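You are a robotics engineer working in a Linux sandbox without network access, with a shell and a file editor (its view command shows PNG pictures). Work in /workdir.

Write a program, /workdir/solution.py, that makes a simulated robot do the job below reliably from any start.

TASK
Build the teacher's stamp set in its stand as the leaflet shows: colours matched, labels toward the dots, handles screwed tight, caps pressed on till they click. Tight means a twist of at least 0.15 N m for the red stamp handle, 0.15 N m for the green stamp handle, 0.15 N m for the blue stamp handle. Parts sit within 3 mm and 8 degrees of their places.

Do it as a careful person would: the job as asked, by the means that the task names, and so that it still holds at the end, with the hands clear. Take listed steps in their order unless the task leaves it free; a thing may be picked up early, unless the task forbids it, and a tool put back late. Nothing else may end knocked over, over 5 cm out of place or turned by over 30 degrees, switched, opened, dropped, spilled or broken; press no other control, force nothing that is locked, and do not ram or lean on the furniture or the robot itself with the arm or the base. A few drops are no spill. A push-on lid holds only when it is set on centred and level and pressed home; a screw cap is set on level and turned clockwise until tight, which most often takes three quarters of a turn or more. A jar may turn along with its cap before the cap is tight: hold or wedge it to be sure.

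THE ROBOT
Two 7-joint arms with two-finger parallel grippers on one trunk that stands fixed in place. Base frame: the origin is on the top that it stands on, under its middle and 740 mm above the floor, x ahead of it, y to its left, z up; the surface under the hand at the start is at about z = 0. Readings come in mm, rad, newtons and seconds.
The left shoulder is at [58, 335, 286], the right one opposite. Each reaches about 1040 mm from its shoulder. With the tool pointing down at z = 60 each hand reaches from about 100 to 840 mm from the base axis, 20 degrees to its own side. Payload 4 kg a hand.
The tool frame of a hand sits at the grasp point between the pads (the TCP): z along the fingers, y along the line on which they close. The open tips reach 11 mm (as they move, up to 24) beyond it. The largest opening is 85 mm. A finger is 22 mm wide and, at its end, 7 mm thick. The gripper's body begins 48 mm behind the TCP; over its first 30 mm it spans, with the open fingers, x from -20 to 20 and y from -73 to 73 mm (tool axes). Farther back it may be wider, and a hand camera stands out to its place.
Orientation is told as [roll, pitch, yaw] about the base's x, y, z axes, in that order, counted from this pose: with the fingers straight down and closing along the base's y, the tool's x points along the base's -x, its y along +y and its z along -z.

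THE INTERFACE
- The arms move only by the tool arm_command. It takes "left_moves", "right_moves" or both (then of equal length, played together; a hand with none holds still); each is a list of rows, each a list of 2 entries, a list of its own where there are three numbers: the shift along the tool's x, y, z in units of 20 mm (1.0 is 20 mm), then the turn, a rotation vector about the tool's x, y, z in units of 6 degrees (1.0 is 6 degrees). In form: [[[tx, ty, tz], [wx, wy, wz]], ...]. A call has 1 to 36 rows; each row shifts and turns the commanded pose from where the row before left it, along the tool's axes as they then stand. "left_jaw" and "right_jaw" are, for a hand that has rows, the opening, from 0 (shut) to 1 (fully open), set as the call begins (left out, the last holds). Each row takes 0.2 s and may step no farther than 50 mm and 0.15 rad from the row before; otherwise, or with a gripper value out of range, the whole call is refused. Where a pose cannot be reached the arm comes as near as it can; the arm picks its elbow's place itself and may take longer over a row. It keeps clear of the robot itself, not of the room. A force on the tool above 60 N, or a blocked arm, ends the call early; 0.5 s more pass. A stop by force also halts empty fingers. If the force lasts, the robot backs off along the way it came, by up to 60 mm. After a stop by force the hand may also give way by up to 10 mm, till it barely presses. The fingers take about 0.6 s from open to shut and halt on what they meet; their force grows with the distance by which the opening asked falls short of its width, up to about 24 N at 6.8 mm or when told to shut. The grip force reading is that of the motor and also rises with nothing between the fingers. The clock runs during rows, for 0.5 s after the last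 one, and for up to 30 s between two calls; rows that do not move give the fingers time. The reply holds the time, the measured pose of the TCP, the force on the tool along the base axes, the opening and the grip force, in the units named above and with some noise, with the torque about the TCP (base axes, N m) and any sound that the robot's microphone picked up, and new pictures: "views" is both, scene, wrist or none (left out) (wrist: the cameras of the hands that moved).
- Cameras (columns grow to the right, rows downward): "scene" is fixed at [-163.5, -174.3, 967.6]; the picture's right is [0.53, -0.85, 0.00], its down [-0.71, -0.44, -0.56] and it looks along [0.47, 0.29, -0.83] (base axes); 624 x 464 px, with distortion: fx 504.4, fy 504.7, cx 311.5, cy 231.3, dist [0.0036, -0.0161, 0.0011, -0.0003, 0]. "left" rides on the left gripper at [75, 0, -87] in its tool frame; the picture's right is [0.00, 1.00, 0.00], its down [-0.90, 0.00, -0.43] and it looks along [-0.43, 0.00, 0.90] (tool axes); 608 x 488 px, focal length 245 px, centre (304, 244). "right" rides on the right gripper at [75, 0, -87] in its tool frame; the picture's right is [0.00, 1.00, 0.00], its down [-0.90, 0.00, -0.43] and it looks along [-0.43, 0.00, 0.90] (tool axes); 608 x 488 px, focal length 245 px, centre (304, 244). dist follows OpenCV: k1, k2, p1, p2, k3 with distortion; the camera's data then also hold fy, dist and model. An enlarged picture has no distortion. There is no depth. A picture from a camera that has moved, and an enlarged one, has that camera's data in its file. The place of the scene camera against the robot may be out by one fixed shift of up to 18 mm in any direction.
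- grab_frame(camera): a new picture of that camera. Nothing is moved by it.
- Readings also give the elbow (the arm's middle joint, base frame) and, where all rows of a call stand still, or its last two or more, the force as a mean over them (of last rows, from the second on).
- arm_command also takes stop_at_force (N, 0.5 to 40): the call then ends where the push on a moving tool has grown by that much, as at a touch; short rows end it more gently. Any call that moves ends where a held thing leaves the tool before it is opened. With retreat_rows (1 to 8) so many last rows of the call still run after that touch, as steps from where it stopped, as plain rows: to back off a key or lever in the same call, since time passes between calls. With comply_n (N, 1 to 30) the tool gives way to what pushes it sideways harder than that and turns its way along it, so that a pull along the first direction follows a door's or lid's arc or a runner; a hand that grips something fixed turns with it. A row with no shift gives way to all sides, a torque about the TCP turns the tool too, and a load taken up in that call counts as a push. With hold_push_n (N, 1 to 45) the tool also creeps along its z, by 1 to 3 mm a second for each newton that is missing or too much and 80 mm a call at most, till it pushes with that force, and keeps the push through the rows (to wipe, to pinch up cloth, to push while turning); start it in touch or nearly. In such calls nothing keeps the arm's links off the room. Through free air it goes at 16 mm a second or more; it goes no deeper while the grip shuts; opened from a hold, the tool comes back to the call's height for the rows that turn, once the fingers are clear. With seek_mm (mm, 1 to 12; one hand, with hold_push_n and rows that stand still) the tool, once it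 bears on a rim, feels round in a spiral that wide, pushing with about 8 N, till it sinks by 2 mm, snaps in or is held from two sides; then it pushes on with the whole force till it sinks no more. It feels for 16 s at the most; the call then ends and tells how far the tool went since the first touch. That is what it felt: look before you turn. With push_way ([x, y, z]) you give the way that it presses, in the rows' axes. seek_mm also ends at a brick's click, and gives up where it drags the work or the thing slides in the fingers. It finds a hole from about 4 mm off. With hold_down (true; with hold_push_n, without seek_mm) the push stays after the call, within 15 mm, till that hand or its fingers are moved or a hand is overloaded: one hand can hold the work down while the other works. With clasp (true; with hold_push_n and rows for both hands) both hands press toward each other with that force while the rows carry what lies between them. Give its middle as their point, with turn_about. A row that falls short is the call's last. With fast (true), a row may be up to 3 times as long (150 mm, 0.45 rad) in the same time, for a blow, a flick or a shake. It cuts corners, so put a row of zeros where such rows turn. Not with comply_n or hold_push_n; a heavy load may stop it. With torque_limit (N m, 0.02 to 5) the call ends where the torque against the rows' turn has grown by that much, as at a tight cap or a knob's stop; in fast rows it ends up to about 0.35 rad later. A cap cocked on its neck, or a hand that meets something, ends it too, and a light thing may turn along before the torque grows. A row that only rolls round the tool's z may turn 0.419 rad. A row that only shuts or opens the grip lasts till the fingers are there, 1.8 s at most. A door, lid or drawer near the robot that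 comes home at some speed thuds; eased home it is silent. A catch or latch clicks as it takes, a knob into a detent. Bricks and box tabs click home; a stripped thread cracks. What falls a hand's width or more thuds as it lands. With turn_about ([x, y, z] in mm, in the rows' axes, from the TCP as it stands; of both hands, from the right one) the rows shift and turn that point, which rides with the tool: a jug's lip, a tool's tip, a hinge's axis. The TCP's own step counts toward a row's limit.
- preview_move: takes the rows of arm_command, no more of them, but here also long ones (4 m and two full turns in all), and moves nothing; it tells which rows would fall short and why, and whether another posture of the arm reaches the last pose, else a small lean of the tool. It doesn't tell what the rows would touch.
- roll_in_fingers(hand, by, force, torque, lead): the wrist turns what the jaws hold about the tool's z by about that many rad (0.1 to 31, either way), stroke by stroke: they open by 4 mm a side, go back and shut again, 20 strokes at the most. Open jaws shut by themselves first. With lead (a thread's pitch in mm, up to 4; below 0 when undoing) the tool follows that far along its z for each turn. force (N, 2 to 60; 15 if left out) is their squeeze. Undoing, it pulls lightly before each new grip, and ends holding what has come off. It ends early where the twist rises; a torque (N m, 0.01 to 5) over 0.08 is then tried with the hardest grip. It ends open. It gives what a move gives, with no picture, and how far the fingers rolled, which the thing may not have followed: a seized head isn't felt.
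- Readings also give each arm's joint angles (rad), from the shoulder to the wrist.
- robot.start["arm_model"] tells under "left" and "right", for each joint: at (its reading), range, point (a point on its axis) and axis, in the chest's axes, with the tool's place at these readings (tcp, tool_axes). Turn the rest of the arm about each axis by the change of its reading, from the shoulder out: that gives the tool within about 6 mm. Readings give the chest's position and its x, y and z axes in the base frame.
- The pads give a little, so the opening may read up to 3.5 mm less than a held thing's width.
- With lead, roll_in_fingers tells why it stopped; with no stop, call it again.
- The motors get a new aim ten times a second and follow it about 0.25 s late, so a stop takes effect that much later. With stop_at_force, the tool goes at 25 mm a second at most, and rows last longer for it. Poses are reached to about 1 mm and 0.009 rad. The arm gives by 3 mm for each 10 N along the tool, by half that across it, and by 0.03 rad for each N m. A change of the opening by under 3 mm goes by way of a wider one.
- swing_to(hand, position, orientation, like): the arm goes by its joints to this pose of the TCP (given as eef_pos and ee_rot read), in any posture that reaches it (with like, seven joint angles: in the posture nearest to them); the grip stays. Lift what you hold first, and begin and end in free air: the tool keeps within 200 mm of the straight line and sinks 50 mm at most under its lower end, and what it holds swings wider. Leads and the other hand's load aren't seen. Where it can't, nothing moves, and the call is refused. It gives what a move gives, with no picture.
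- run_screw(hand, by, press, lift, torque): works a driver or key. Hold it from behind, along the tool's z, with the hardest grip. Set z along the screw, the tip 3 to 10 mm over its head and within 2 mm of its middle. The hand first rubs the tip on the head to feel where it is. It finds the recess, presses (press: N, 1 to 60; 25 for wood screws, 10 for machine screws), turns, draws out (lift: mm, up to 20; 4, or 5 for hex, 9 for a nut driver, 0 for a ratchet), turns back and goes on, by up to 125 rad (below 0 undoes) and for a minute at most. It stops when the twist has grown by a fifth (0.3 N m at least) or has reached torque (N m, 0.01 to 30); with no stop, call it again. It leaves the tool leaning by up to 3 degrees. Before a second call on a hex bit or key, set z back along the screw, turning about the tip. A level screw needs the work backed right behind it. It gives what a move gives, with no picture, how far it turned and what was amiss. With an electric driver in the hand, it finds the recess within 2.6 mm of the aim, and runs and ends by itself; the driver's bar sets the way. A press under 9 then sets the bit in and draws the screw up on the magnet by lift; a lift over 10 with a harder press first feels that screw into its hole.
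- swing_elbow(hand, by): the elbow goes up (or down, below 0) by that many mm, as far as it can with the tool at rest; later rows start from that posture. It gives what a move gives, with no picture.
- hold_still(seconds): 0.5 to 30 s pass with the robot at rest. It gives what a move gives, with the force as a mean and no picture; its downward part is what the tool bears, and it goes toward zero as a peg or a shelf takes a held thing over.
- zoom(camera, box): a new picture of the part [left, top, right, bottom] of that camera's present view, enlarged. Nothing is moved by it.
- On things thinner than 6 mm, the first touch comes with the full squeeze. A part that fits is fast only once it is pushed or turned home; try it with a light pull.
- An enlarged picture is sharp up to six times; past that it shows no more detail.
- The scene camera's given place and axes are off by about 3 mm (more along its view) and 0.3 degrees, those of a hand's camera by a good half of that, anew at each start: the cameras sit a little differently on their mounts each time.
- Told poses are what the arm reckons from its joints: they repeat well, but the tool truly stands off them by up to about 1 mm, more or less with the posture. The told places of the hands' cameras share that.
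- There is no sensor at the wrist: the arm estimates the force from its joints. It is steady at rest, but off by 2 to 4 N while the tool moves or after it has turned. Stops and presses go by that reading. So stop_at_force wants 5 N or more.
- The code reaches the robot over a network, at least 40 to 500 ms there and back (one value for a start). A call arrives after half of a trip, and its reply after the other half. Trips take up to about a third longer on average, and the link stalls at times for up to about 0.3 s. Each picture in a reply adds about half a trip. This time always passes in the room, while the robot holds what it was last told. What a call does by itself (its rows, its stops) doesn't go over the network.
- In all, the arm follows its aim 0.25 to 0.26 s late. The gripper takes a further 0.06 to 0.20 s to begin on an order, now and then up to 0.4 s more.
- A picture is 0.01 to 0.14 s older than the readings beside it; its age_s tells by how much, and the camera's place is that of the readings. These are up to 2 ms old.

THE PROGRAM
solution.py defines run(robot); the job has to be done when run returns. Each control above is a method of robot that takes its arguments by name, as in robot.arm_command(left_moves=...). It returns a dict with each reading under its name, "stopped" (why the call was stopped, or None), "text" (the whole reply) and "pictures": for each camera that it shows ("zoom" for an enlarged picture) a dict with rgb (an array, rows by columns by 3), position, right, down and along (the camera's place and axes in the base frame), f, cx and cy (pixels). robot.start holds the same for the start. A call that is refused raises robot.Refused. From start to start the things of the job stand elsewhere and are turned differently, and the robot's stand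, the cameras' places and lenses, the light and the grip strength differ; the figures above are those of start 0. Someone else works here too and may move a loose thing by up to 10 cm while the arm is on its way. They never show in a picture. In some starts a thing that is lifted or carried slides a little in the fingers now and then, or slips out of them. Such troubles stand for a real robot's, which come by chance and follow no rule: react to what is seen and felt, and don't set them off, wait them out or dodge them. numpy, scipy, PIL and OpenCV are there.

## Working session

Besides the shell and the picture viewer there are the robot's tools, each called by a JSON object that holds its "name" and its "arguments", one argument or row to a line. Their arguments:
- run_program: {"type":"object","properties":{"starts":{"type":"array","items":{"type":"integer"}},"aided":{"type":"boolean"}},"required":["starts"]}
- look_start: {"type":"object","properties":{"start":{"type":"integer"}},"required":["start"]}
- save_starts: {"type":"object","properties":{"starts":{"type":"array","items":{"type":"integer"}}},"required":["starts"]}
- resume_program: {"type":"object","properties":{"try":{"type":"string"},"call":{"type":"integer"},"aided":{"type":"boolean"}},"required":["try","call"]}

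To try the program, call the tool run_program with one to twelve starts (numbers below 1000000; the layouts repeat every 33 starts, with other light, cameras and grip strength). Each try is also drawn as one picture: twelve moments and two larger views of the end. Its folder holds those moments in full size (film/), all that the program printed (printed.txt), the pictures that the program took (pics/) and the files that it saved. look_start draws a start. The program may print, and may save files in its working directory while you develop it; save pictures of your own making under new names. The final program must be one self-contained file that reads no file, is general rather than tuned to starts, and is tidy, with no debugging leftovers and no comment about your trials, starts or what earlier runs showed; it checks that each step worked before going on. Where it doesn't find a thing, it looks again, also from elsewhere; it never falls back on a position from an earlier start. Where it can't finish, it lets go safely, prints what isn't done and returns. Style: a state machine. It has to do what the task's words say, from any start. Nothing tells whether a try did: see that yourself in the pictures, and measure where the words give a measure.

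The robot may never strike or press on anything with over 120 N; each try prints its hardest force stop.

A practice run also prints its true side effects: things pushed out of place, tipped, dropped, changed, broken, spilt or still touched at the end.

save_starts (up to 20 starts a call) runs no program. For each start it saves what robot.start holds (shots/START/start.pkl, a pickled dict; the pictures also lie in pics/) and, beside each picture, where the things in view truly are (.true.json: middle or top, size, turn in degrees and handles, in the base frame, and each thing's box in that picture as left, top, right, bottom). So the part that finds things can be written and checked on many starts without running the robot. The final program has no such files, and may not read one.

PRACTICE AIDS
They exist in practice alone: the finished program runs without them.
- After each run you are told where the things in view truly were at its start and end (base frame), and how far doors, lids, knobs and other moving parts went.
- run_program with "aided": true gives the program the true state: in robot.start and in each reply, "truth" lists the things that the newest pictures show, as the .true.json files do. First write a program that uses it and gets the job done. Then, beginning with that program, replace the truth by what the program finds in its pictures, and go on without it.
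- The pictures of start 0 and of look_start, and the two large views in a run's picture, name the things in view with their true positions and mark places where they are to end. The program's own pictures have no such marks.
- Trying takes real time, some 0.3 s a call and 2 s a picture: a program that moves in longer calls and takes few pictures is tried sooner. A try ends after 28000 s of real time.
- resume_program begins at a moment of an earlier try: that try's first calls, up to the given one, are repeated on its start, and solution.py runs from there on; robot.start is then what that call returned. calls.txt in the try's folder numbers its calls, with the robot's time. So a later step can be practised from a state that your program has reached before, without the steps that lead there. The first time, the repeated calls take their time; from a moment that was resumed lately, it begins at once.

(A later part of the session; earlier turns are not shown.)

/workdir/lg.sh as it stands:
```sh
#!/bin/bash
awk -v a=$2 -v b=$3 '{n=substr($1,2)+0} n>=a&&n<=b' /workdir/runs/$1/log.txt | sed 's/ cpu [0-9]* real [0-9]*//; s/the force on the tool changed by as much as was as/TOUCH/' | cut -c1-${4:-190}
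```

```bash
cd /workdir; ./lg.sh 020_start155 596 760 220
```

```text
[597 1404s]    move r X  at [456.4  92.2 160.2] off [-1.8 -1.1 -9.3] w 35.6 F [-0.6, -1.0, -1.3]  
[597 1404s] VERIFY blue cap right
[599 1407s]    fit_stand (411.0,67.7,-0.0 y170.7 t0.0) q 1.00 ERR [ 0.  -0.3 -0. ] true y171.0 t0
[600 1407s]    trace blue cap (457.2,92.8,99.4 y175.2 t0.0) moved [-0.1 -0.5 -0.4] 4.6d q 0.89 ERR [-0.8 -0.2  0.4] true y-50.0 t0
[600 1407s] NEXT_PART blue cap right
[600 1407s] FIND green cap right
[600 1407s]    best_hint [272. 103.  12.] [21. 82. 53.] None v0
[607 1417s]    identify green cap (269.9,89.8,8.7 y-0.5 t7.8) q 0.79 ERR [-0.7 -0.4  0.6] true y54.0 t0 marks 1.00 0.00
[607 1417s]    settled (270.6,91.1,8.4 y0.2 t0.0) ERR [-0.4  0.1  0.4] true y54.0 t0
[607 1417s] PICK green cap right
[607 1417s]    grasp 1.0 right az 191 pitch 0 w 26 slack 14.0
[611 1434s]    retrace (271.1,91.1,9.3 y1.2 t0.0) moved [ 0.5  0.1 -0.9] 1.1d q 0.82 ERR [0.1 0.1 1.3] true y54.0 t0
[613 1439s]    move r stop=7.0 at [270.5  91.4  35. ] off [-0.6  0.3 -0.8] w 40.3 F [2.1, 1.2, -0.9]  
[614 1446s]    move r open=0.0 at [270.5  91.6  35.2] w 31.0 F [1.9, 1.4, 0.8]  
[617 1450s] FIND green cap right
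[617 1450s]    best_hint [270.  91.  16.] [21. 82. 53.] cap v0
[625 1461s]    identify green cap (269.7,89.0,9.6 y-25.0 t4.3) q 0.87 ERR [-0.9  0.1  1.6] true y55.0 t0 marks 0.99 0.00
[625 1461s]    settled (270.5,89.3,9.4 y-23.1 t0.0) ERR [-0.5  0.3  1.4] true y55.0 t0
[625 1461s] PICK green cap right
[625 1461s]    grasp 1.5 right az -42 pitch 0 w 26 slack 14.0
[629 1476s]    retrace (270.6,89.7,9.4 y-22.9 t0.0) moved [0.4 0.3 0. ] 0.2d q 0.79 ERR [-0.4  0.7  1.4] true y55.0 t0
[631 1482s]    move r stop=7.0 at [269.9  90.   36.6] off [-0.7  0.3  0.2] w 40.3 F [1.8, 1.9, -0.3]  
[632 1484s]    move r open=0.0 at [269.8  90.2  35.6] w 25.6 F [1.6, 1.3, -0.1]  
[634 1486s] CHECK_GRIP green cap right
[635 1486s]    trace_held (270.4,89.8,123.3 y-23.3 t0.1) moved [-0.6  0.7 -0.2] 0.2d q 1.00 ERR [-0.6  0.8  1.3] true y54.0 t0
[635 1486s] CARRY green cap right
[638 1491s]    fit_stand (411.1,68.2,0.2 y170.6 t0.0) q 1.00 ERR [0.1 0.2 0.2] true y171.0 t0
[639 1491s]    trace_held (331.5,2.2,173.6 y-99.5 t0.2) moved [ 0.1  0.  -0.1] 0.0d q 1.00 ERR [-0.4  0.2  0.6] true y-22.0 t0
[639 1491s] SET_IN green cap right
[641 1497s]    move r stop=7.0 at [360.7  23.8 137.1] off [-0.4 -0.8 -0.7] w 25.6 F [0.5, 0.5, -0.1] togoal [-0.8  0.3] h 110.3  
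[642 1499s]    move r X stop=7.0 at [361.2  25.2 132. ] off [-0.2 -0.2 11.2] w 25.6 F [0.5, -0.7, -0.4] togoal [ 0.4 -0.4] h 105.2 TOUCH ['heard: snap']
[643 1501s]    move r hold=6.0 at [362.1  25.9 131.7] w 25.6 F [1.0, -2.0, 4.5] togoal [ 1.6 -0.4] h 104.9  
[643 1501s] PRESS green cap right
[646 1506s] VERIFY green cap right
[648 1508s]    fit_stand (411.2,67.9,0.5 y170.7 t0.0) q 1.00 ERR [ 0.2 -0.1  0.5] true y171.0 t0
[649 1508s]    trace green cap (361.0,25.7,99.5 y171.6 t0.0) moved [ 1.2 -2.1  0. ] 1.0d q 0.09 ERR [-7.  17.7 -2.5] true y-21.0 t13
[652 1512s]    fit_stand (411.1,68.0,0.3 y170.6 t0.0) q 0.99 ERR [0.1 0.  0.3] true y171.0 t0
[653 1512s]    trace green cap (360.6,26.3,99.2 y170.9 t0.0) moved [ 1.7 -2.2  0. ] 0.2d q 0.14 ERR [-7.4 18.3 -2.8] true y-21.0 t13
[656 1518s]    fit_stand (411.2,67.9,-0.1 y170.6 t0.0) q 1.00 ERR [ 0.2 -0.1 -0.1] true y171.0 t0
[657 1518s]    trace green cap (363.0,21.7,98.9 y170.0 t0.0) moved [2.5 0.2 0. ] 0.6d q 0.12 ERR [-5.  13.7 -3.1] true y-21.0 t13
[660 1525s]    fit_stand (411.1,68.1,0.1 y170.7 t0.0) q 0.98 ERR [0.1 0.1 0.1] true y171.0 t0
[661 1525s]    trace green cap (361.2,26.2,99.1 y168.9 t0.0) moved [ 2.6 -0.5  0. ] 1.8d q 0.11 ERR [-6.8 18.2 -2.9] true y-21.0 t13
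[661 1525s] NEXT_PART green cap right
[661 1525s] FIND red cap right
[661 1525s]    best_hint [137. 263.  11.] [ 82. 182.  50.] None v0
[668 1541s]    identify red cap (135.9,264.5,0.8 y2.6 t0.3) q 0.95 ERR [-0.1  0.5  0.8] true y-51.0 t0 marks 0.96 0.00
[668 1541s]    settled (135.9,264.5,0.9 y4.0 t0.0) ERR [-0.1  0.5  0.9] true y-51.0 t0
[668 1541s] PICK red cap right
[668 1541s]    grasp 7.9 right az -96 pitch 45 w 26 slack 7.0
[672 1563s]    retrace (135.8,264.8,1.2 y3.8 t0.0) moved [ 0.4 -0.1  0. ] 0.2d q 0.82 ERR [-0.2  0.8  1.2] true y-51.0 t0
[674 1568s]    move r stop=7.0 at [134.8 253.2  28.9] off [-0.5 -0.2  1. ] w 32.4 F [-0.5, -0.7, -0.2]  
[675 1570s]    move r open=0.0 at [134.8 253.3  28.9] w 25.6 F [-0.5, -0.8, 0.8]  
[677 1573s] CHECK_GRIP red cap right
[678 1573s]    trace_held (133.3,233.4,85.1 y4.1 t2.1) moved [-0.3  0.7  0.3] 2.1d q 1.00 ERR [-0.7  1.2  1.1] true y-51.0 t0
[678 1573s] SET_DOWN red cap right
[678 1573s]    spots 60 (400.0,-84.0,0.0 y0.0 t0.0) (424.0,-132.0,0.0 y0.0 t0.0)
[681 1587s]    raise_elbow r swing_elbow 27 j [ 0.79  0.32 -0.15  2.25  1.32 -0.36 -0.79] elbow [ 155. -241.  686.] want [ 138. -228.  687.] 
[683 1590s]    trace_held (398.1,-83.0,134.8 y-0.3 t0.9) moved [0.  0.  0.2] 0.8d q 1.00 ERR [-0.9  1.   0.8] true y-55.0 t2
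[685 1599s]    move r stop=7.0 at [397.8 -93.8  32.7] off [-0.4  0.5 -1.1] w 25.6 F [0.6, -0.6, 0.0] foot [399.6 -83.4   4.9]  
[686 1600s]    move r X stop=7.0 at [397.8 -93.8  28.6] off [-0.9  0.9 10.8] w 25.6 F [-0.1, 0.1, 0.7] foot [399.6 -83.2   0.9] TOUCH 
[689 1605s] FIND red cap right
[689 1605s]    best_hint [400. -83.   9.] [] cap v0
[697 1617s]    identify red cap (398.0,-83.7,1.5 y1.1 t0.9) q 0.97 ERR [-1.   0.4  1.5] true y-55.0 t0 marks 1.00 0.00
[697 1617s]    settled (398.0,-83.6,1.5 y1.6 t0.0) ERR [-1.   0.4  1.5] true y-55.0 t0
[697 1617s] PICK red cap right
[697 1617s]    grasp 1.0 right az -174 pitch 0 w 26 slack 14.0
[701 1634s]    raise_elbow r swing_elbow 73 j [ 1.3   0.61  1.    1.87  2.53 -1.01 -3.04] elbow [134. -95. 627.] want [ 208. -222.  665.] 
[702 1634s]    retrace (398.4,-83.9,1.5 y2.2 t0.0) moved [0.3 0.4 0.1] 0.6d q 0.86 ERR [-0.6  0.1  1.5] true y-55.0 t0
[704 1639s]    move r stop=7.0 at [398.7 -84.3  28.4] off [ 0.3 -0.4 -0.1] w 39.6 F [0.7, 0.4, -0.4]  
[705 1642s]    move r open=0.0 at [398.8 -84.   28.9] w 25.6 F [1.1, 0.5, 0.2]  
[707 1644s] CHECK_GRIP red cap right
[708 1644s]    trace_held (397.8,-83.9,122.3 y1.7 t0.1) moved [1.1 0.7 1. ] 0.1d q 1.00 ERR [-0.2  0.1  1.3] true y-55.0 t0
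[708 1644s] CARRY red cap right
[711 1649s]    raise_elbow r swing_elbow 71 j [ 1.25  0.57  0.9   1.81  2.63 -1.02 -3.04] elbow [ 139. -114.  638.] want [ 205. -219.  665.] 
[713 1651s]    fit_stand (410.8,67.8,0.0 y170.7 t0.0) q 0.98 ERR [-0.2 -0.2  0. ] true y171.0 t0
[714 1651s]    trace_held (415.6,-12.1,174.1 y35.6 t0.0) moved [ 0.1 -0.  -0.1] 0.0d q 1.00 ERR [-0.4 -0.1  1.1] true y-21.0 t0
[714 1651s] SET_IN red cap right
[716 1657s]    move r stop=7.0 at [442.1   9.8 138.8] off [-0.4  0.3 -0.2] w 25.6 F [-0.3, 1.0, 1.5] togoal [-0.1 -0.5] h 110.8  
[717 1659s]    move r X stop=7.0 at [443.5   9.5 129.4] off [0.7 0.4 7.4] w 25.6 F [-1.1, -0.9, -0.4] togoal [0.8 0.6] h 101.4 TOUCH 
[718 1661s]    move r hold=6.0 at [443.1   9.5 129.2] w 25.6 F [1.6, -0.6, 5.6] togoal [0.6 0.4] h 101.2  
[718 1661s] PRESS red cap right
[719 1663s]    move r hold=16.0 at [443.8   9.4 127.9] w 25.6 F [-0.7, -2.3, 15.4] togoal [1.1 0.9] h 99.9  ['heard: snap']
[722 1668s]    move r X  at [442.6   9.3 164.7] off [-1.  -0.2 -9.7] w 35.6 F [0.3, -0.2, -0.3]  
[722 1668s] VERIFY red cap right
[724 1670s]    fit_stand (410.7,67.7,0.6 y170.7 t0.0) q 1.00 ERR [-0.3 -0.3  0.6] true y171.0 t0
[725 1670s]    trace red cap (443.5,9.9,100.1 y170.3 t0.0) moved [ 0.  -0.4 -0.6] 0.4d q 0.89 ERR [-0.5 -0.1  1.1] true y-21.0 t0
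[725 1670s] NEXT_PART red cap right
[725 1670s] FIND ink pad right
[725 1670s]    best_hint [221. -79.  20.] [1092. 1099.  814.  977.] None v0
[726 1670s]    in_reach right NO goal [ 444. -262.  380.] right hand would fall short: row 13, 14, 15, 16, 17, 18 (row 13: joint 6, 7 at its end (1 is at the shoulder); short by 20.0 mm and 0.14 rad; another posture of t
[727 1670s]    in_reach right NO goal [ 444. -262.  380.] right hand would fall short: row 11, 12, 13, 14, 15, 16, 17, 18 (row 11: joint 6, 7 at its end (1 is at the shoulder); short by 25.0 mm and 0.175 rad; another pos
[728 1670s]    in_reach right NO goal [ 444. -262.  380.] right hand would fall short: row 9, 10, 11, 12, 13, 14, 15, 16, 17, 18 (row 9: joint 6, 7 at its end (1 is at the shoulder); short by 7.0 mm and 0.035 rad; anothe
[728 1670s]    route right NONE to [ 444. -262.  380.] lean [ 0. -0.  0.] twist -1.57
[735 1684s]    identify ink pad (219.1,-76.6,1.0 y93.8 t5.6) q 0.82 ERR [-2.   0.8  1. ] true y-176.0 t0 marks 1.00 0.00
[735 1684s]    settled (220.7,-77.6,0.2 y93.9 t0.0) ERR [-1.3  0.4  0.2] true y-176.0 t0
[735 1684s] PICK ink pad right
[735 1684s]    grasp 0.3 left az 0 pitch 0 w 48 slack 14.0
[736 1684s]    in_reach right NO goal [ 444. -262.  380.] right hand would fall short: row 16, 17, 18, 19, 20 (row 16: joint 6, 7 at its end (1 is at the shoulder); short by 11.0 mm and 0.07 rad; another posture of the a
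[737 1684s]    in_reach right NO goal [ 444. -262.  380.] right hand would fall short: row 14, 15, 16, 17, 18, 19, 20 (row 14: joint 6, 7 at its end (1 is at the shoulder); short by 23.0 mm and 0.192 rad; another posture
[738 1684s]    in_reach right NO goal [ 444. -262.  380.] right hand would fall short: row 12, 13, 14, 15, 16, 17, 18, 19, 20 (row 12: joint 6, 7 at its end (1 is at the shoulder); short by 10.0 mm and 0.087 rad; another
[738 1684s]    route right NONE to [ 444. -262.  380.] lean [ 0. -0.  0.] twist -1.57
[740 1695s]    in_reach left NO goal [221. -78.  33.] left hand would fall short: row 21, 22, 23, 24, 25, 26 (row 21: the arm would meet the other arm; short by 19.0 mm and 0.105 rad; no clear posture reaches the last po
[741 1695s]    in_reach left NO goal [221. -78.  33.] left hand would fall short: row 18, 19, 20, 21, 22, 23, 24, 25, 26 (row 18: the arm would meet the other arm; short by 28.0 mm and 0.122 rad; no clear posture reaches
[742 1695s]    in_reach left NO goal [221. -78.  33.] left hand would fall short: row 20, 21, 22, 23, 24, 25, 26 (row 20: the arm would meet the other arm; short by 17.0 mm and 0.07 rad; no clear posture reaches the last
[742 1695s]    route left NONE to [221. -78. 144.] lean [ 0. -0.  0.] twist -0.31
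[742 1695s]    grasp 0.8 right az 180 pitch 0 w 48 slack 14.0
[748 1705s]    raise_elbow r swing_elbow 34 j [ 1.83  0.24  1.1   2.27  2.84 -0.78 -2.52] elbow [  42. -227.  693.] want [ 100. -280.  702.] 
[750 1707s]    retrace (221.0,-77.6,0.8 y93.9 t0.0) moved [ 0.   0.3 -0.6] 0.0d q 0.84 ERR [-1.   0.4  0.8] true y-176.0 t0
[752 1713s]    move r stop=7.0 at [220.5 -77.3  32.4] off [-0.5  0.3 -0.6] w 61.9 F [-0.1, -0.2, 1.4]  
[753 1715s]    move r open=0.0 at [221.  -77.3  33.1] w 47.9 F [0.7, 0.7, -0.7]  
[755 1717s] CHECK_GRIP ink pad right
[756 1717s]    trace_held (220.2,-77.6,120.1 y94.1 t1.8) moved [0.4 0.7 2.9] 2.1d q 1.00 ERR [-0.8  0.   0.1] true y-176.0 t1
[756 1717s] CARRY ink pad right
[757 1717s]    in_reach right NO goal [376. 115.  58.] right hand would fall short: row 14, 15, 16, 17 (row 14: joint 6, 7 at its end (1 is at the shoulder); short by 17.0 mm and 0.122 rad; another posture of the arm rea
[758 1717s]    in_reach right NO goal [376. 115.  58.] right hand would fall short: row 12, 13, 14, 15, 16, 17 (row 12: joint 6, 7 at its end (1 is at the shoulder); short by 12.0 mm and 0.087 rad; another posture of the
[759 1717s]    in_reach right NO goal [376. 115.  58.] right hand would fall short: row 12, 13, 14, 15, 16, 17 (row 12: joint 6, 7 at its end (1 is at the shoulder); short by 28.0 mm and 0.14 rad; another posture of the 
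[759 1717s]    route right NONE to [342. 120. 160.] lean [ 0.    0.04 -0.  ] twist -1.16
[760 1717s]    in_reach right NO goal [376. 115.  58.] right hand would fall short: row 14, 15, 16, 17 (row 14: joint 6, 7 at its end (1 is at the shoulder); short by 17.0 mm and 0.14 rad; another posture of the arm reac
```

```bash
cd /workdir; ./lg.sh 020_start173 540 640 260 | head -90
```

```text
[540 1158s]    raise_elbow r swing_elbow 84 j [ 1.32  0.55  1.13  1.93  2.56 -1.04 -3.04] elbow [ 124. -114.  641.] want [ 186. -253.  680.] 
[542 1160s]    raise_elbow r swing_elbow 61 j [ 1.37  0.54  1.01  1.86  2.62 -1.04 -2.98] elbow [ 112. -116.  644.] want [ 185. -228.  675.] 
[544 1162s]    fit_stand (411.9,16.2,-0.2 y-1.4 t0.0) q 1.00 ERR [-0.1  0.2 -0.2] true y-1.0 t0
[545 1162s]    trace_held (346.4,45.3,128.3 y66.1 t0.1) moved [ 0.1 -0.  -0.2] 0.1d q 0.97 ERR [0.5 1.3 1.3] true y137.0 t0
[545 1162s] SET_IN red handle right
[547 1167s]    move r stop=7.0 at [370.8  69.4 119.8] off [ 0.1 -0.4 -0.4] w 28.9 F [-0.2, 0.0, 2.0] togoal [-0.4  0.2] h 68.6  
[548 1169s]    move r X stop=7.0 at [371.   69.7 108.6] off [ 0.3 -0.5  7.4] w 28.9 F [1.2, 0.7, 0.0] togoal [-0.   0.2] h 57.4 TOUCH 
[549 1171s]    move r hold=6.0 at [371.2  69.9 108.4] w 28.9 F [0.1, -0.7, 5.7] togoal [0.3 0.2] h 57.2  
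[549 1171s] SCREW red handle right
[552 1247s]    roll 16.057  strokes 6 at [371.5  68.7 103.7]
[553 1273s]    roll 2.443 the twist at the wrist rose to the torque asked for strokes 3 at [370.2  69.6 104.5]
[555 1275s] VERIFY red handle right
[557 1277s]    fit_stand (412.1,16.1,-0.6 y-1.5 t0.0) q 1.00 ERR [ 0.1  0.1 -0.6] true y-1.0 t0
[558 1277s]    trace red handle (370.8,69.2,52.6 y-1.1 t0.0) moved [-0.2 -0.6 -0.1] 0.4d q 0.77 ERR [-0.2  0.2 -0.4] true y113.0 t0
[558 1277s] NEXT_PART red handle right
[558 1277s] FIND blue cap right
[558 1277s]    best_hint [78. 64. 14.] [198. 252.] None v0
[559 1277s]    in_reach right NO goal [ 444. -262.  380.] right hand would fall short: row 17, 18, 19, 20, 21, 22 (row 17: joint 6, 7 at its end (1 is at the shoulder); short by 15.0 mm and 0.105 rad; another posture of the arm reaches the last pose)
[560 1277s]    in_reach right NO goal [ 444. -262.  380.] right hand would fall short: row 14, 15, 16, 17, 18, 19, 20, 21, 22 (row 14: joint 6, 7 at its end (1 is at the shoulder); short by 11.0 mm and 0.087 rad; another posture of the arm reaches the last pos
[561 1277s]    in_reach right NO goal [ 444. -262.  380.] right hand would fall short: row 13, 14, 15, 16, 17, 18, 19, 20, 21, 22 (row 13: joint 6, 7 at its end (1 is at the shoulder); short by 26.0 mm and 0.192 rad; another posture of the arm reaches the last
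[561 1277s]    route right NONE to [ 444. -262.  380.] lean [ 0. -0.  0.] twist -1.57
[564 1285s]    raise_elbow r swing_elbow 71 j [ 1.25  0.61  0.48  1.59  2.84 -1.06 -2.52] elbow [142. -99. 628.] want [ 195. -140.  636.] 
[570 1291s]    identify blue cap (61.4,56.0,0.3 y-3.8 t1.0) q 0.99 ERR [0.5 1.  0.3] true y-19.0 t0 marks 1.00 0.00
[570 1291s]    settled (61.6,56.0,0.3 y-3.6 t0.0) ERR [0.6 1.  0.3] true y-19.0 t0
[570 1291s] PICK blue cap right
[570 1291s]    grasp 4.6 right az 258 pitch 0 w 26 slack 14.0
[574 1308s]    raise_elbow r swing_elbow 29 j [ 1.94  0.53  0.53  2.01  2.73 -0.7  -3.  ] elbow [ -13. -127.  647.] want [  62. -130.  656.] 
[575 1308s]    retrace (62.0,56.3,1.1 y-2.7 t0.0) moved [ 0.4  0.4 -0.8] 0.9d q 0.96 ERR [1.  1.3 1.1] true y-19.0 t0
[577 1313s]    move r stop=7.0 at [63.9 61.9 31.8] off [ 0.3 -0.2  0.1] w 39.6 F [-0.6, 0.4, 1.0]  
[578 1315s]    move r open=0.0 at [63.9 62.  31.9] w 25.9 F [0.3, -0.3, 0.9]  
[580 1317s] CHECK_GRIP blue cap right
[581 1317s]    trace_held (62.8,56.1,72.6 y-3.4 t0.4) moved [-0.5  0.8 -0.4] 0.2d q 1.00 ERR [0.7 1.1 1.6] true y-19.0 t0
[581 1317s] CARRY blue cap right
[584 1321s]    raise_elbow r swing_elbow 37 j [ 1.88  0.48  0.55  2.01  2.78 -0.74 -2.99] elbow [   6. -139.  657.] want [  76. -148.  665.] 
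[586 1323s]    fit_stand (412.1,16.7,-0.1 y-1.4 t0.0) q 1.00 ERR [ 0.1  0.7 -0.1] true y-1.0 t0
[587 1323s]    trace_held (348.4,-43.8,172.5 y-24.1 t0.3) moved [-0. -0.  0.] 0.0d q 1.00 ERR [0.4 1.1 0.5] true y-40.0 t0
[587 1323s] SET_IN blue cap right
[589 1328s]    move r stop=7.0 at [372.5  -8.5 141.2] off [-0.1  0.  -0.3] w 25.9 F [0.6, -0.4, 0.9] togoal [-0.1 -0.2] h 110.7  
[590 1330s]    move r X stop=7.0 at [372.9  -8.7 130.9] off [ 0.1 -0.2  6.4] w 25.9 F [-0.7, 1.2, -1.7] togoal [-0.1  0.3] h 100.4 TOUCH ['heard: snap']
[591 1332s]    move r hold=6.0 at [373.   -8.6 130.6] w 25.9 F [-1.8, -0.5, 5.3] togoal [0.1 0.3] h 100.1  
[591 1332s] PRESS blue cap right
[594 1336s] VERIFY blue cap right
[596 1338s]    fit_stand (412.1,16.5,-0.1 y-1.4 t0.0) q 1.00 ERR [ 0.1  0.5 -0.1] true y-1.0 t0
[597 1338s]    trace blue cap (368.8,-14.1,99.2 y-6.6 t0.0) moved [-0.  -0.6 -0.3] 5.2d q 0.86 ERR [-0.2  0.9  0.2] true y-40.0 t0
[597 1338s] NEXT_PART blue cap right
[597 1338s] FIND green cap right
[597 1338s]    best_hint [569. 105.  10.] [209. 122. 149. 128.] None v0
[598 1338s]    in_reach right NO goal [ 444. -262.  380.] right hand would fall short: row 14, 15, 16, 17, 18, 19 (row 14: joint 6, 7 at its end (1 is at the shoulder); short by 6.0 mm and 0.052 rad; another posture of the arm reaches the last pose)
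[599 1338s]    in_reach right NO goal [ 444. -262.  380.] right hand would fall short: row 12, 13, 14, 15, 16, 17, 18, 19 (row 12: joint 6, 7 at its end (1 is at the shoulder); short by 13.0 mm and 0.105 rad; another posture of the arm reaches the last pose)
[600 1338s]    in_reach right NO goal [ 444. -262.  380.] right hand would fall short: row 11, 12, 13, 14, 15, 16, 17, 18, 19 (row 11: joint 6, 7 at its end (1 is at the shoulder); short by 23.0 mm and 0.175 rad; another posture of the arm reaches the last pos
[600 1338s]    route right NONE to [ 444. -262.  380.] lean [ 0. -0.  0.] twist -1.57
[603 1346s]    raise_elbow r swing_elbow 50 j [ 1.11  0.58  0.53  1.61  2.82 -1.05 -2.75] elbow [ 168. -124.  636.] want [ 216. -178.  646.] 
[609 1351s]    identify green cap (572.4,94.3,1.0 y-84.0 t0.3) q 0.97 ERR [0.4 1.3 1. ] true y-167.0 t0 marks 1.00 0.00
[609 1351s]    settled (572.4,94.3,0.9 y-85.0 t0.0) ERR [0.4 1.3 0.9] true y-167.0 t0
[609 1351s] PICK green cap right
[609 1351s]    grasp 1.2 right az -78 pitch 0 w 26 slack 14.0
[613 1369s]    retrace (572.9,94.5,1.5 y-84.8 t0.0) moved [ 0.5 -0.  -0.6] 0.2d q 0.92 ERR [0.9 1.5 1.5] true y-167.0 t0
[615 1373s]    move r stop=7.0 at [573.1  94.1  28.6] off [ 0.2 -0.4  0.4] w 40.3 F [-2.6, -1.1, -0.8]  
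[616 1375s]    move r open=0.0 at [572.9  94.5  29. ] w 25.9 F [-2.4, 0.1, -0.4]  
[617 1375s]    in_reach right NO goal [573.  94. 150.] right hand would fall short: row 3 (row 3: joint 7 at its end (1 is at the shoulder); short by 52.0 mm and 0.0 rad; another posture of the arm reaches the last pose)
[618 1375s]    in_reach right NO goal [573.  94. 150.] right hand would fall short: row 3 (row 3: joint 7 at its end (1 is at the shoulder); short by 48.0 mm and 0.017 rad; another posture of the arm reaches the last pose)
[619 1375s]    in_reach right NO goal [598.  99. 150.] right hand would fall short: row 2, 3 (row 2: joint 7 at its end (1 is at the shoulder); short by 34.0 mm and 0.0 rad; another posture of the arm reaches the last pose)
[620 1375s]    in_reach right NO goal [642. 106.  99.] right hand would fall short: row 2, 3 (row 2: joint 7 at its end (1 is at the shoulder); short by 72.0 mm and 0.0 rad; another posture of the arm reaches the last pose)
[621 1378s]    move r X  at [570.7  95.9 102.6] off [ -2.2   1.4 -47.4] w 25.9 F [-0.7, 1.1, 0.1] foot [570.8  95.9  75.6]  
[621 1378s] CHECK_GRIP green cap right
[622 1378s]    trace_held (570.4,96.8,75.0 y-84.4 t0.2) moved [-0.2  0.8  0.5] 0.1d q 1.00 ERR [0.4 0.8 1. ] true y-167.0 t0
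[622 1378s] CARRY green cap right
[623 1378s]    in_reach right NO goal [455.  68. 126.] right hand would fall short: row 1 (row 1: joint 7 at its end (1 is at the shoulder); short by 36.0 mm and 0.0 rad; another posture of the arm reaches the last pose)
[624 1378s]    in_reach right NO goal [455.  68. 126.] right hand would fall short: row 1, 2 (row 1: joint 7 at its end (1 is at the shoulder); short by 36.0 mm and 0.0 rad; another posture of the arm reaches the last pose)
[625 1378s]    in_reach right NO goal [455.  68. 126.] right hand would fall short: row 1, 2, 3 (row 1: joint 7 at its end (1 is at the shoulder); short by 36.0 mm and 0.0 rad; another posture of the arm reaches the last pose)
[625 1378s]    route right NONE to [435.  39. 201.] lean [-0. -0.  0.] twist 0.19
[626 1378s]    in_reach right NO goal [455.  68. 126.] right hand would fall short: row 1 (row 1: joint 7 at its end (1 is at the shoulder); short by 36.0 mm and 0.0 rad; another posture of the arm reaches the last pose)
[627 1378s]    in_reach right NO goal [455.  68. 126.] right hand would fall short: row 1, 2 (row 1: joint 7 at its end (1 is at the shoulder); short by 36.0 mm and 0.0 rad; another posture of the arm reaches the last pose)
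[628 1378s]    in_reach right NO goal [455.  68. 126.] right hand would fall short: row 1, 2, 3, 4 (row 1: joint 7 at its end (1 is at the shoulder); short by 36.0 mm and 0.0 rad; another posture of the arm reaches the last pose)
[628 1378s]    route right NONE to [426.  27. 236.] lean [-0. -0.  0.] twist 0.19
[629 1378s]    in_reach right NO goal [455.  68. 126.] right hand would fall short: row 1 (row 1: joint 7 at its end (1 is at the shoulder); short by 36.0 mm and 0.0 rad; another posture of the arm reaches the last pose)
[630 1378s]    in_reach right NO goal [455.  68. 126.] right hand would fall short: row 1, 2 (row 1: joint 7 at its end (1 is at the shoulder); short by 36.0 mm and 0.0 rad; another posture of the arm reaches the last pose)
[631 1378s]    in_reach right NO goal [455.  68. 126.] right hand would fall short: row 1, 2, 3, 4 (row 1: joint 7 at its end (1 is at the shoulder); short by 36.0 mm and 0.0 rad; another posture of the arm reaches the last pose)
[631 1378s]    route right NONE to [455.  68. 221.] lean [-0. -0.  0.] twist 0.17
[632 1378s]    in_reach right NO goal [455.  68. 126.] right hand would fall short: row 1 (row 1: joint 7 at its end (1 is at the shoulder); short by 36.0 mm and 0.0 rad; another posture of the arm reaches the last pose)
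[633 1378s]    in_reach right NO goal [455.  68. 126.] right hand would fall short: row 1, 2 (row 1: joint 7 at its end (1 is at the shoulder); short by 36.0 mm and 0.0 rad; another posture of the arm reaches the last pose)
[634 1378s]    in_reach right NO goal [455.  68. 126.] right hand would fall short: row 1, 2, 3, 4, 5, 6, 7 (row 1: joint 7 at its end (1 is at the shoulder); short by 36.0 mm and 0.0 rad; another posture of the arm reaches the last pose)
[634 1378s]    route right NONE to [469.  89. 276.] lean [-0. -0.  0.] twist 0.17
[634 1378s] SET_DOWN green cap right
[634 1378s]    spots 60 (568.0,-108.0,0.0 y-90.0 t0.0) (544.0,-156.0,0.0 y-60.0 t0.0)
[635 1378s]    in_reach right NO goal [ 568. -107.   73.] right hand would fall short: row 1 (row 1: joint 7 at its end (1 is at the shoulder); short by 36.0 mm and 0.0 rad; another posture of the arm reaches the last pose)
[636 1378s]    in_reach right NO goal [ 568. -107.   73.] right hand would fall short: row 1, 2 (row 1: joint 7 at its end (1 is at the shoulder); short by 36.0 mm and 0.0 rad; another posture of the arm reaches the last pose)
[637 1378s]    in_reach right NO goal [ 568. -107.   73.] right hand would fall short: row 1, 2, 3, 4, 5 (row 1: joint 7 at its end (1 is at the shoulder); short by 36.0 mm and 0.0 rad; another posture of the arm reaches the last pose)
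[637 1378s]    route right NONE to [ 568. -107.  151.] lean [-0. -0.  0.] twist -0.21
[638 1378s]    in_reach right NO goal [ 544. -155.   73.] right hand would fall short: row 1 (row 1: joint 7 at its end (1 is at the shoulder); short by 36.0 mm and 0.0 rad; another posture of the arm reaches the last pose)
```

```bash
cd /workdir; ./lg.sh 020_start161 292 440 230 | head -110
```

```text
[292 470s]    retrace (282.9,217.1,34.9 y-92.6 t0.0) moved [ 0.6 -0.7 -1. ] 0.4d q 0.99 ERR [0.9 0.1 0.4] true y-93.0 t0
[292 470s]    label_side -1.0
[292 470s] NEXT_PART red mount right
[292 470s] FIND blue handle right
[292 470s]    best_hint [466. 406.  47.] [844. 872. 338.] None v0
[301 486s]    identify blue handle (467.6,411.2,1.3 y14.0 t0.5) q 0.99 ERR [ 0.7 -0.   1.3] true y-169.0 t0 
[301 486s]    settled (467.7,411.0,1.3 y15.3 t0.0) ERR [0.7 0.  1.3] true y-169.0 t0
[301 486s] PICK blue handle left
[301 486s]    grasp 4.7 left az 275 pitch -15 w 28 slack 14.0
[305 497s]    retrace (467.6,411.8,1.8 y15.3 t0.0) moved [ 0.6  0.2 -0.6] 0.1d q 0.96 ERR [0.6 0.8 1.8] true y-169.0 t0
[307 501s]    move l stop=7.0 at [465.9 414.2  52.6] off [-0.4 -1.2 -0.3] w 42.4 F [1.0, 0.7, 0.2]  
[308 503s]    move l open=0.0 at [465.9 414.3  52.7] w 28.5 F [1.4, 0.6, -0.3]  
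[310 504s] CHECK_GRIP blue handle left
[311 504s]    trace_held (463.3,422.8,77.2 y15.2 t0.1) moved [0.6 0.2 0.4] 0.1d q 0.87 ERR [0.3 0.9 1.2] true y-169.0 t0
[311 504s] SET_DOWN blue handle left
[311 504s]    spots 60 (424.0,516.0,0.0 y-60.0 t0.0) (520.0,516.0,0.0 y0.0 t0.0)
[314 513s]    trace_held (424.2,515.6,76.9 y-60.1 t0.3) moved [-0.1  0.   0.3] 0.0d q 0.92 ERR [1.3 0.5 0.9] true y116.0 t0
[316 517s]    move l stop=7.0 at [426.9 517.8  57.4] off [ 0.1 -0.4 -0.7] w 28.5 F [-2.0, 0.3, 0.3] foot [424.3 515.6   5.2]  
[317 519s]    move l X stop=7.0 at [426.3 518.   53. ] off [-0.3 -0.6 10.9] w 28.5 F [1.9, 0.7, 0.5] foot [423.7 515.8   0.8] TOUCH 
[320 522s] FIND blue handle left
[320 522s]    best_hint [424. 516.  32.] [] handle v0
[328 531s]    identify blue handle (423.8,515.7,1.1 y1.7 t0.1) q 0.98 ERR [0.8 0.7 1.1] true y116.0 t0 
[328 531s]    identify blue cap (320.2,575.8,1.0 y91.6 t1.3) q 0.95 ERR [ 0.4 -0.2  1. ] true y-131.0 t0 marks 1.00 0.00
[328 531s]    settled (423.8,515.7,1.1 y1.3 t0.0) ERR [0.8 0.7 1.1] true y116.0 t0
[328 531s] PICK blue handle left
[328 531s]    grasp 4.0 left az 279 pitch 0 w 29 slack 14.0
[332 543s]    retrace (423.6,516.3,1.6 y1.4 t0.0) moved [ 0.6 -0.1 -0.5] 0.1d q 0.97 ERR [0.6 1.3 1.6] true y116.0 t0
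[334 547s]    move l stop=7.0 at [423.4 516.   52.2] off [-0.2 -0.3 -1. ] w 42.9 F [-0.5, 0.0, 1.9]  
[335 549s]    move l open=0.0 at [423.4 516.1  53.3] w 28.8 F [-0.9, 0.1, 1.7]  
[337 550s] CHECK_GRIP blue handle left
[338 550s]    trace_held (424.2,515.6,70.6 y1.4 t0.2) moved [-0.4  0.2  1.1] 0.2d q 0.93 ERR [0.3 0.6 0.6] true y116.0 t0
[338 550s] CARRY blue handle left
[338 550s] SET_DOWN blue handle left
[338 550s]    spots 60 (424.0,492.0,0.0 y0.0 t0.0) (424.0,468.0,0.0 y0.0 t0.0)
[341 556s]    trace_held (424.6,492.5,71.6 y-0.1 t0.2) moved [-0.  0.  0.] 0.0d q 0.95 ERR [0.6 0.4 0.6] true y114.0 t0
[343 560s]    move l stop=7.0 at [423.9 492.1  58.6] off [ 0.2 -0.4 -0.3] w 28.8 F [0.4, 0.7, 0.3] foot [424.  491.7   5.7]  
[344 562s]    move l X stop=7.0 at [423.7 491.9  53.3] off [ 0.2 -0.9 10.4] w 28.8 F [-0.5, -0.5, 0.2] foot [4.238e+02 4.915e+02 4.000e-01] TOUCH 
[347 565s] FIND blue handle left
[347 565s]    best_hint [424. 491.  31.] [] handle v0
[355 573s]    identify blue cap (320.1,575.9,-0.1 y6.2 t0.8) q 0.96 ERR [ 0.  -0.2 -0.1] true y-131.0 t0 marks 0.65 0.00
[355 573s]    identify blue cap (316.2,568.2,20.3 y96.6 t84.4) q 0.46 ERR [-5.4 -2.  14.9] true y-131.0 t0 marks 0.00 0.00
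[355 573s]    identify blue handle (424.2,492.1,0.9 y2.5 t0.3) q 0.97 ERR [ 0.2 -0.1  0.9] true y114.0 t0 
[355 573s]    settled (424.2,491.9,0.7 y2.2 t0.0) ERR [ 0.2 -0.1  0.7] true y114.0 t0
[355 573s] PICK blue handle left
[355 573s]    grasp 4.0 left az 109 pitch 0 w 29 slack 14.0
[359 589s]    retrace (424.0,491.5,1.2 y3.0 t0.0) moved [ 0.2  0.3 -0.5] 0.8d q 0.98 ERR [-0.  -0.5  1.2] true y114.0 t0
[361 593s]    move l stop=7.0 at [424.2 492.1  52.6] off [ 0.2  0.6 -0.2] w 41.9 F [-1.4, 0.5, -0.2]  
[362 595s]    move l open=0.0 at [424.  492.   52.2] w 28.8 F [-1.0, 0.4, -0.1]  
[364 596s] CHECK_GRIP blue handle left
[365 596s]    trace_held (423.8,491.7,72.0 y2.2 t0.1) moved [0.3 0.1 0.2] 0.3d q 0.92 ERR [-0.3 -0.3  1. ] true y114.0 t0
[365 596s] CARRY blue handle left
[365 596s] SET_DOWN blue handle left
[365 596s]    spots 60 (520.0,-156.0,0.0 y-30.0 t0.0) (448.0,492.0,0.0 y0.0 t0.0)
[368 608s]    raise_elbow l swing_elbow 44 j [ 0.77  0.72 -0.12  1.12  0.09  1.3   0.96] elbow [262. 140. 602.] want [245. 126. 604.] 
[370 610s]    trace_held (519.5,-156.3,71.7 y-30.0 t0.3) moved [-0.1  0.   0. ] 0.1d q 0.92 ERR [-0.4 -0.3  0.7] true y82.0 t0
[372 614s]    move l stop=7.0 at [ 519.8 -156.    57.9] off [-0.4 -0.1 -0.1] w 28.8 F [0.1, 0.9, -1.9] foot [ 519.3 -156.2    5.9]  
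[373 616s]    move l X stop=7.0 at [ 520.3 -156.3   52.6] off [-0.3 -0.5 10.6] w 28.8 F [0.2, -0.8, 0.7] foot [ 519.8 -156.5    0.6] TOUCH 
[376 619s] FIND blue handle left
[376 619s]    best_hint [ 520. -156.   32.] [] handle v0
[376 619s]    route left NONE to [413. 495. 380.] lean [ 0. -0.  0.] twist 1.57
[377 619s]    in_reach right NO goal [ 487. -206.  166.] right hand would fall short: row 3, 4, 5, 6, 7, 8, 9 (row 3: the arm would meet the other arm; short by 7.0 mm and 0.017 rad; no clear posture reaches the last pose from her
[378 619s]    in_reach right NO goal [ 487. -206.  166.] right hand would fall short: row 5, 6, 7, 8, 9, 10, 11, 12, 13 (row 5: the arm would meet the other arm; short by 5.0 mm and 0.017 rad; no clear posture reaches the last pos
[379 619s]    in_reach right NO goal [ 487. -206.  166.] right hand would fall short: row 8, 9, 10, 11, 12, 13, 14, 15, 16, 17 (row 8: the arm would meet the other arm; short by 16.0 mm and 0.017 rad; no clear posture reaches the 
[379 619s]    route right NONE to [ 516. -148.  183.] lean [ 0.3 -0.   0. ] twist -1.68
[380 619s]    in_reach right NO goal [ 495. -221.  161.] right hand would fall short: row 3, 4, 5, 6, 7, 8, 9 (row 3: the arm would meet the other arm; short by 18.0 mm and 0.035 rad; another posture of the arm reaches the last po
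[381 619s]    in_reach right NO goal [ 495. -221.  161.] right hand would fall short: row 5, 6, 7, 8, 9, 10, 11, 12, 13 (row 5: the arm would meet the other arm; short by 11.0 mm and 0.035 rad; another posture of the arm reaches t
[382 619s]    in_reach right NO goal [ 495. -221.  161.] right hand would fall short: row 11, 12, 13, 14, 15 (row 11: the arm would meet the other arm; short by 13.0 mm and 0.017 rad; another posture of the arm reaches the last po
[382 619s]    route right NONE to [ 490. -157.  181.] lean [ 0.3 -0.   0. ] twist -1.15
[383 619s]    in_reach right NO goal [ 510. -230.  158.] right hand would fall short: row 13, 14, 15 (row 13: the arm would meet the other arm; short by 5.0 mm and 0.0 rad; another posture of the arm reaches the last pose)
[384 619s]    in_reach right NO goal [ 510. -230.  158.] right hand would fall short: row 12, 13, 14, 15 (row 12: the arm would meet the other arm; short by 18.0 mm and 0.07 rad; another posture of the arm reaches the last pose)
[385 619s]    in_reach right NO goal [ 510. -230.  158.] right hand would fall short: row 15, 16, 17, 18 (row 15: the arm would meet the other arm; short by 15.0 mm and 0.0 rad; another posture of the arm reaches the last pose)
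[385 619s]    route right NONE to [ 472. -177.  175.] lean [ 0.3 -0.   0. ] twist -0.59
[386 619s]    in_reach right NO goal [ 470. -211.  158.] right hand would fall short: row 14 (row 14: the arm would meet the other arm; short by 57.0 mm and 0.0 rad; another posture of the arm reaches the last pose)
[387 619s]    in_reach right NO goal [ 470. -211.  158.] right hand would fall short: row 18 (row 18: the arm would meet the other arm; short by 59.0 mm and 0.0 rad; another posture of the arm reaches the last pose)
[387 619s]    route right NONE to [ 455. -147.  169.] lean [ 0.21 -0.21  0.  ] twist -1.18
[388 619s]    in_reach right NO goal [ 528. -230.  158.] right hand would fall short: row 13, 14, 15 (row 13: the arm would meet the other arm; short by 15.0 mm and 0.017 rad; another posture of the arm reaches the last pose)
[389 619s]    in_reach right NO goal [ 528. -230.  158.] right hand would fall short: row 14 (row 14: the arm would meet the other arm; short by 66.0 mm and 0.0 rad; another posture of the arm reaches the last pose)
[390 619s]    in_reach right NO goal [ 528. -230.  158.] right hand would fall short: row 15, 16, 17, 18 (row 15: the arm would meet the other arm; short by 11.0 mm and 0.017 rad; another posture of the arm reaches the last pose)
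[390 619s]    route right NONE to [ 467. -203.  167.] lean [ 0.3 -0.   0. ] twist -0.00
[391 619s]    in_reach right NO goal [ 543. -222.  161.] right hand would fall short: row 10, 11, 12, 13, 14, 18, 19 (row 10: the arm would meet the other arm; short by 11.0 mm and 0.105 rad; another posture of the arm reaches the
[392 619s]    in_reach right NO goal [ 543. -222.  161.] right hand would fall short: row 7, 8, 9, 10, 11, 12, 13, 14, 15, 16, 17, 18, 19 (row 7: the arm would meet the other arm; short by 11.0 mm and 0.14 rad; another posture of 
[393 619s]    in_reach right NO goal [ 543. -222.  161.] right hand would fall short: row 10, 11, 12, 13, 14, 15, 16, 17, 18, 19 (row 10: the arm would meet the other arm; short by 27.0 mm and 0.227 rad; another posture of the arm
[393 619s]    route right NONE to [ 476. -227.  159.] lean [ 0.3 -0.   0. ] twist 0.58
[394 619s]    in_reach right NO goal [ 516. -208.  169.] right hand would fall short: row 7, 8, 9, 10, 11, 12, 13, 14, 15, 16, 17, 18, 19, 20 (row 7: the arm would meet the other arm; short by 6.0 mm and 0.087 rad; no clear postur
[395 619s]    in_reach right NO goal [ 516. -208.  169.] right hand would fall short: row 13, 14, 15, 16, 17, 18, 19, 20 (row 13: the arm would meet the other arm; short by 3.0 mm and 0.017 rad; no clear posture reaches the last p
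[396 619s]    in_reach right NO goal [ 516. -208.  169.] right hand would fall short: row 19, 20 (row 19: the arm would meet the other arm; short by 59.0 mm and 0.0 rad; no clear posture reaches the last pose from here; it does wi
[396 619s]    route right NONE to [ 452. -220.  152.] lean [ 0.21 -0.21  0.  ] twist 0.60
[397 619s]    in_reach right NO goal [ 503. -218.  164.] right hand would fall short: row 15, 16 (row 15: the arm would meet the other arm; short by 60.0 mm and 0.0 rad; no clear posture reaches the last pose from here; it does wi
[398 619s]    in_reach right NO goal [ 503. -218.  164.] right hand would fall short: row 6, 7, 8, 9, 10, 11, 12, 13, 14, 15, 16 (row 6: the arm would meet the other arm; short by 15.0 mm and 0.14 rad; no clear posture reaches the
[399 619s]    in_reach right NO goal [ 503. -218.  164.] right hand would fall short: row 9, 10, 11, 12, 13, 14, 15, 16, 17 (row 9: the arm would meet the other arm; short by 30.0 mm and 0.192 rad; no clear posture reaches the las
[399 619s]    route right NONE to [ 440. -196.  155.] lean [ 0.21 -0.21  0.  ] twist -0.00
[399 619s] FIND blue handle right
[399 619s]    best_hint [ 520. -156.   32.] [] handle v1
[400 619s]    in_reach right NO goal [ 495. -221.  161.] right hand would fall short: row 3, 4, 5, 6, 7, 8, 9 (row 3: the arm would meet the other arm; short by 18.0 mm and 0.035 rad; another posture of the arm reaches the last po
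[401 619s]    in_reach right NO goal [ 495. -221.  161.] right hand would fall short: row 5, 6, 7, 8, 9, 10, 11, 12, 13 (row 5: the arm would meet the other arm; short by 11.0 mm and 0.035 rad; another posture of the arm reaches t
[402 619s]    in_reach right NO goal [ 495. -221.  161.] right hand would fall short: row 11, 12, 13, 14, 15 (row 11: the arm would meet the other arm; short by 13.0 mm and 0.017 rad; another posture of the arm reaches the last po
[402 619s]    route right NONE to [ 490. -157.  181.] lean [ 0.3 -0.   0. ] twist -1.15
[403 619s]    in_reach right NO goal [ 510. -153.  178.] right hand would fall short: row 26 (row 26: the arm would meet the other arm; short by 30.0 mm and 0.0 rad; no clear posture reaches the last pose from here)
[404 619s]    in_reach right NO goal [ 510. -153.  178.] right hand would fall short: row 26 (row 26: the arm would meet the other arm; short by 30.0 mm and 0.0 rad; no clear posture reaches the last pose from here)
[405 619s]    in_reach right NO goal [ 510. -153.  178.] right hand would fall short: row 26 (row 26: the arm would meet the other arm; short by 30.0 mm and 0.0 rad; no clear posture reaches the last pose from here)
[405 619s]    route right NONE to [ 476. -209.  167.] lean [-0.  -0.3  0. ] twist 1.18
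[406 619s]    in_reach right NO goal [ 516. -208.  169.] right hand would fall short: row 7, 8, 9, 10, 11, 12, 13, 14, 15, 16, 17, 18, 19, 20 (row 7: the arm would meet the other arm; short by 6.0 mm and 0.087 rad; no clear postur
[407 619s]    in_reach right NO goal [ 516. -208.  169.] right hand would fall short: row 13, 14, 15, 16, 17, 18, 19, 20 (row 13: the arm would meet the other arm; short by 3.0 mm and 0.017 rad; no clear posture reaches the last p
[408 619s]    in_reach right NO goal [ 516. -208.  169.] right hand would fall short: row 19, 20 (row 19: the arm would meet the other arm; short by 59.0 mm and 0.0 rad; no clear posture reaches the last pose from here; it does wi
[408 619s]    route right NONE to [ 452. -220.  152.] lean [ 0.21 -0.21  0.  ] twist 0.60
[409 619s]    in_reach right NO goal [ 482. -175.  254.] right hand would fall short: row 3, 4, 5, 6, 7, 8, 9 (row 3: the arm would meet the other arm; short by 19.0 mm and 0.035 rad; no clear posture reaches the last pose from he
[410 619s]    in_reach right NO goal [ 482. -175.  254.] right hand would fall short: row 5, 6, 7, 8, 9, 10, 11, 12 (row 5: the arm would meet the other arm; short by 26.0 mm and 0.052 rad; no clear posture reaches the last pose f
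[411 619s]    in_reach right NO goal [ 482. -175.  254.] right hand would fall short: row 9, 10, 11, 12, 13, 14, 15, 16 (row 9: the arm would meet the other arm; short by 21.0 mm and 0.035 rad; no clear posture reaches the last po
[411 619s]    route right NONE to [ 526. -124.  254.] lean [ 0. -0.  0.] twist -2.16
[412 619s]    in_reach right NO goal [ 528. -230.  158.] right hand would fall short: row 13, 14, 15 (row 13: the arm would meet the other arm; short by 15.0 mm and 0.017 rad; another posture of the arm reaches the last pose)
```

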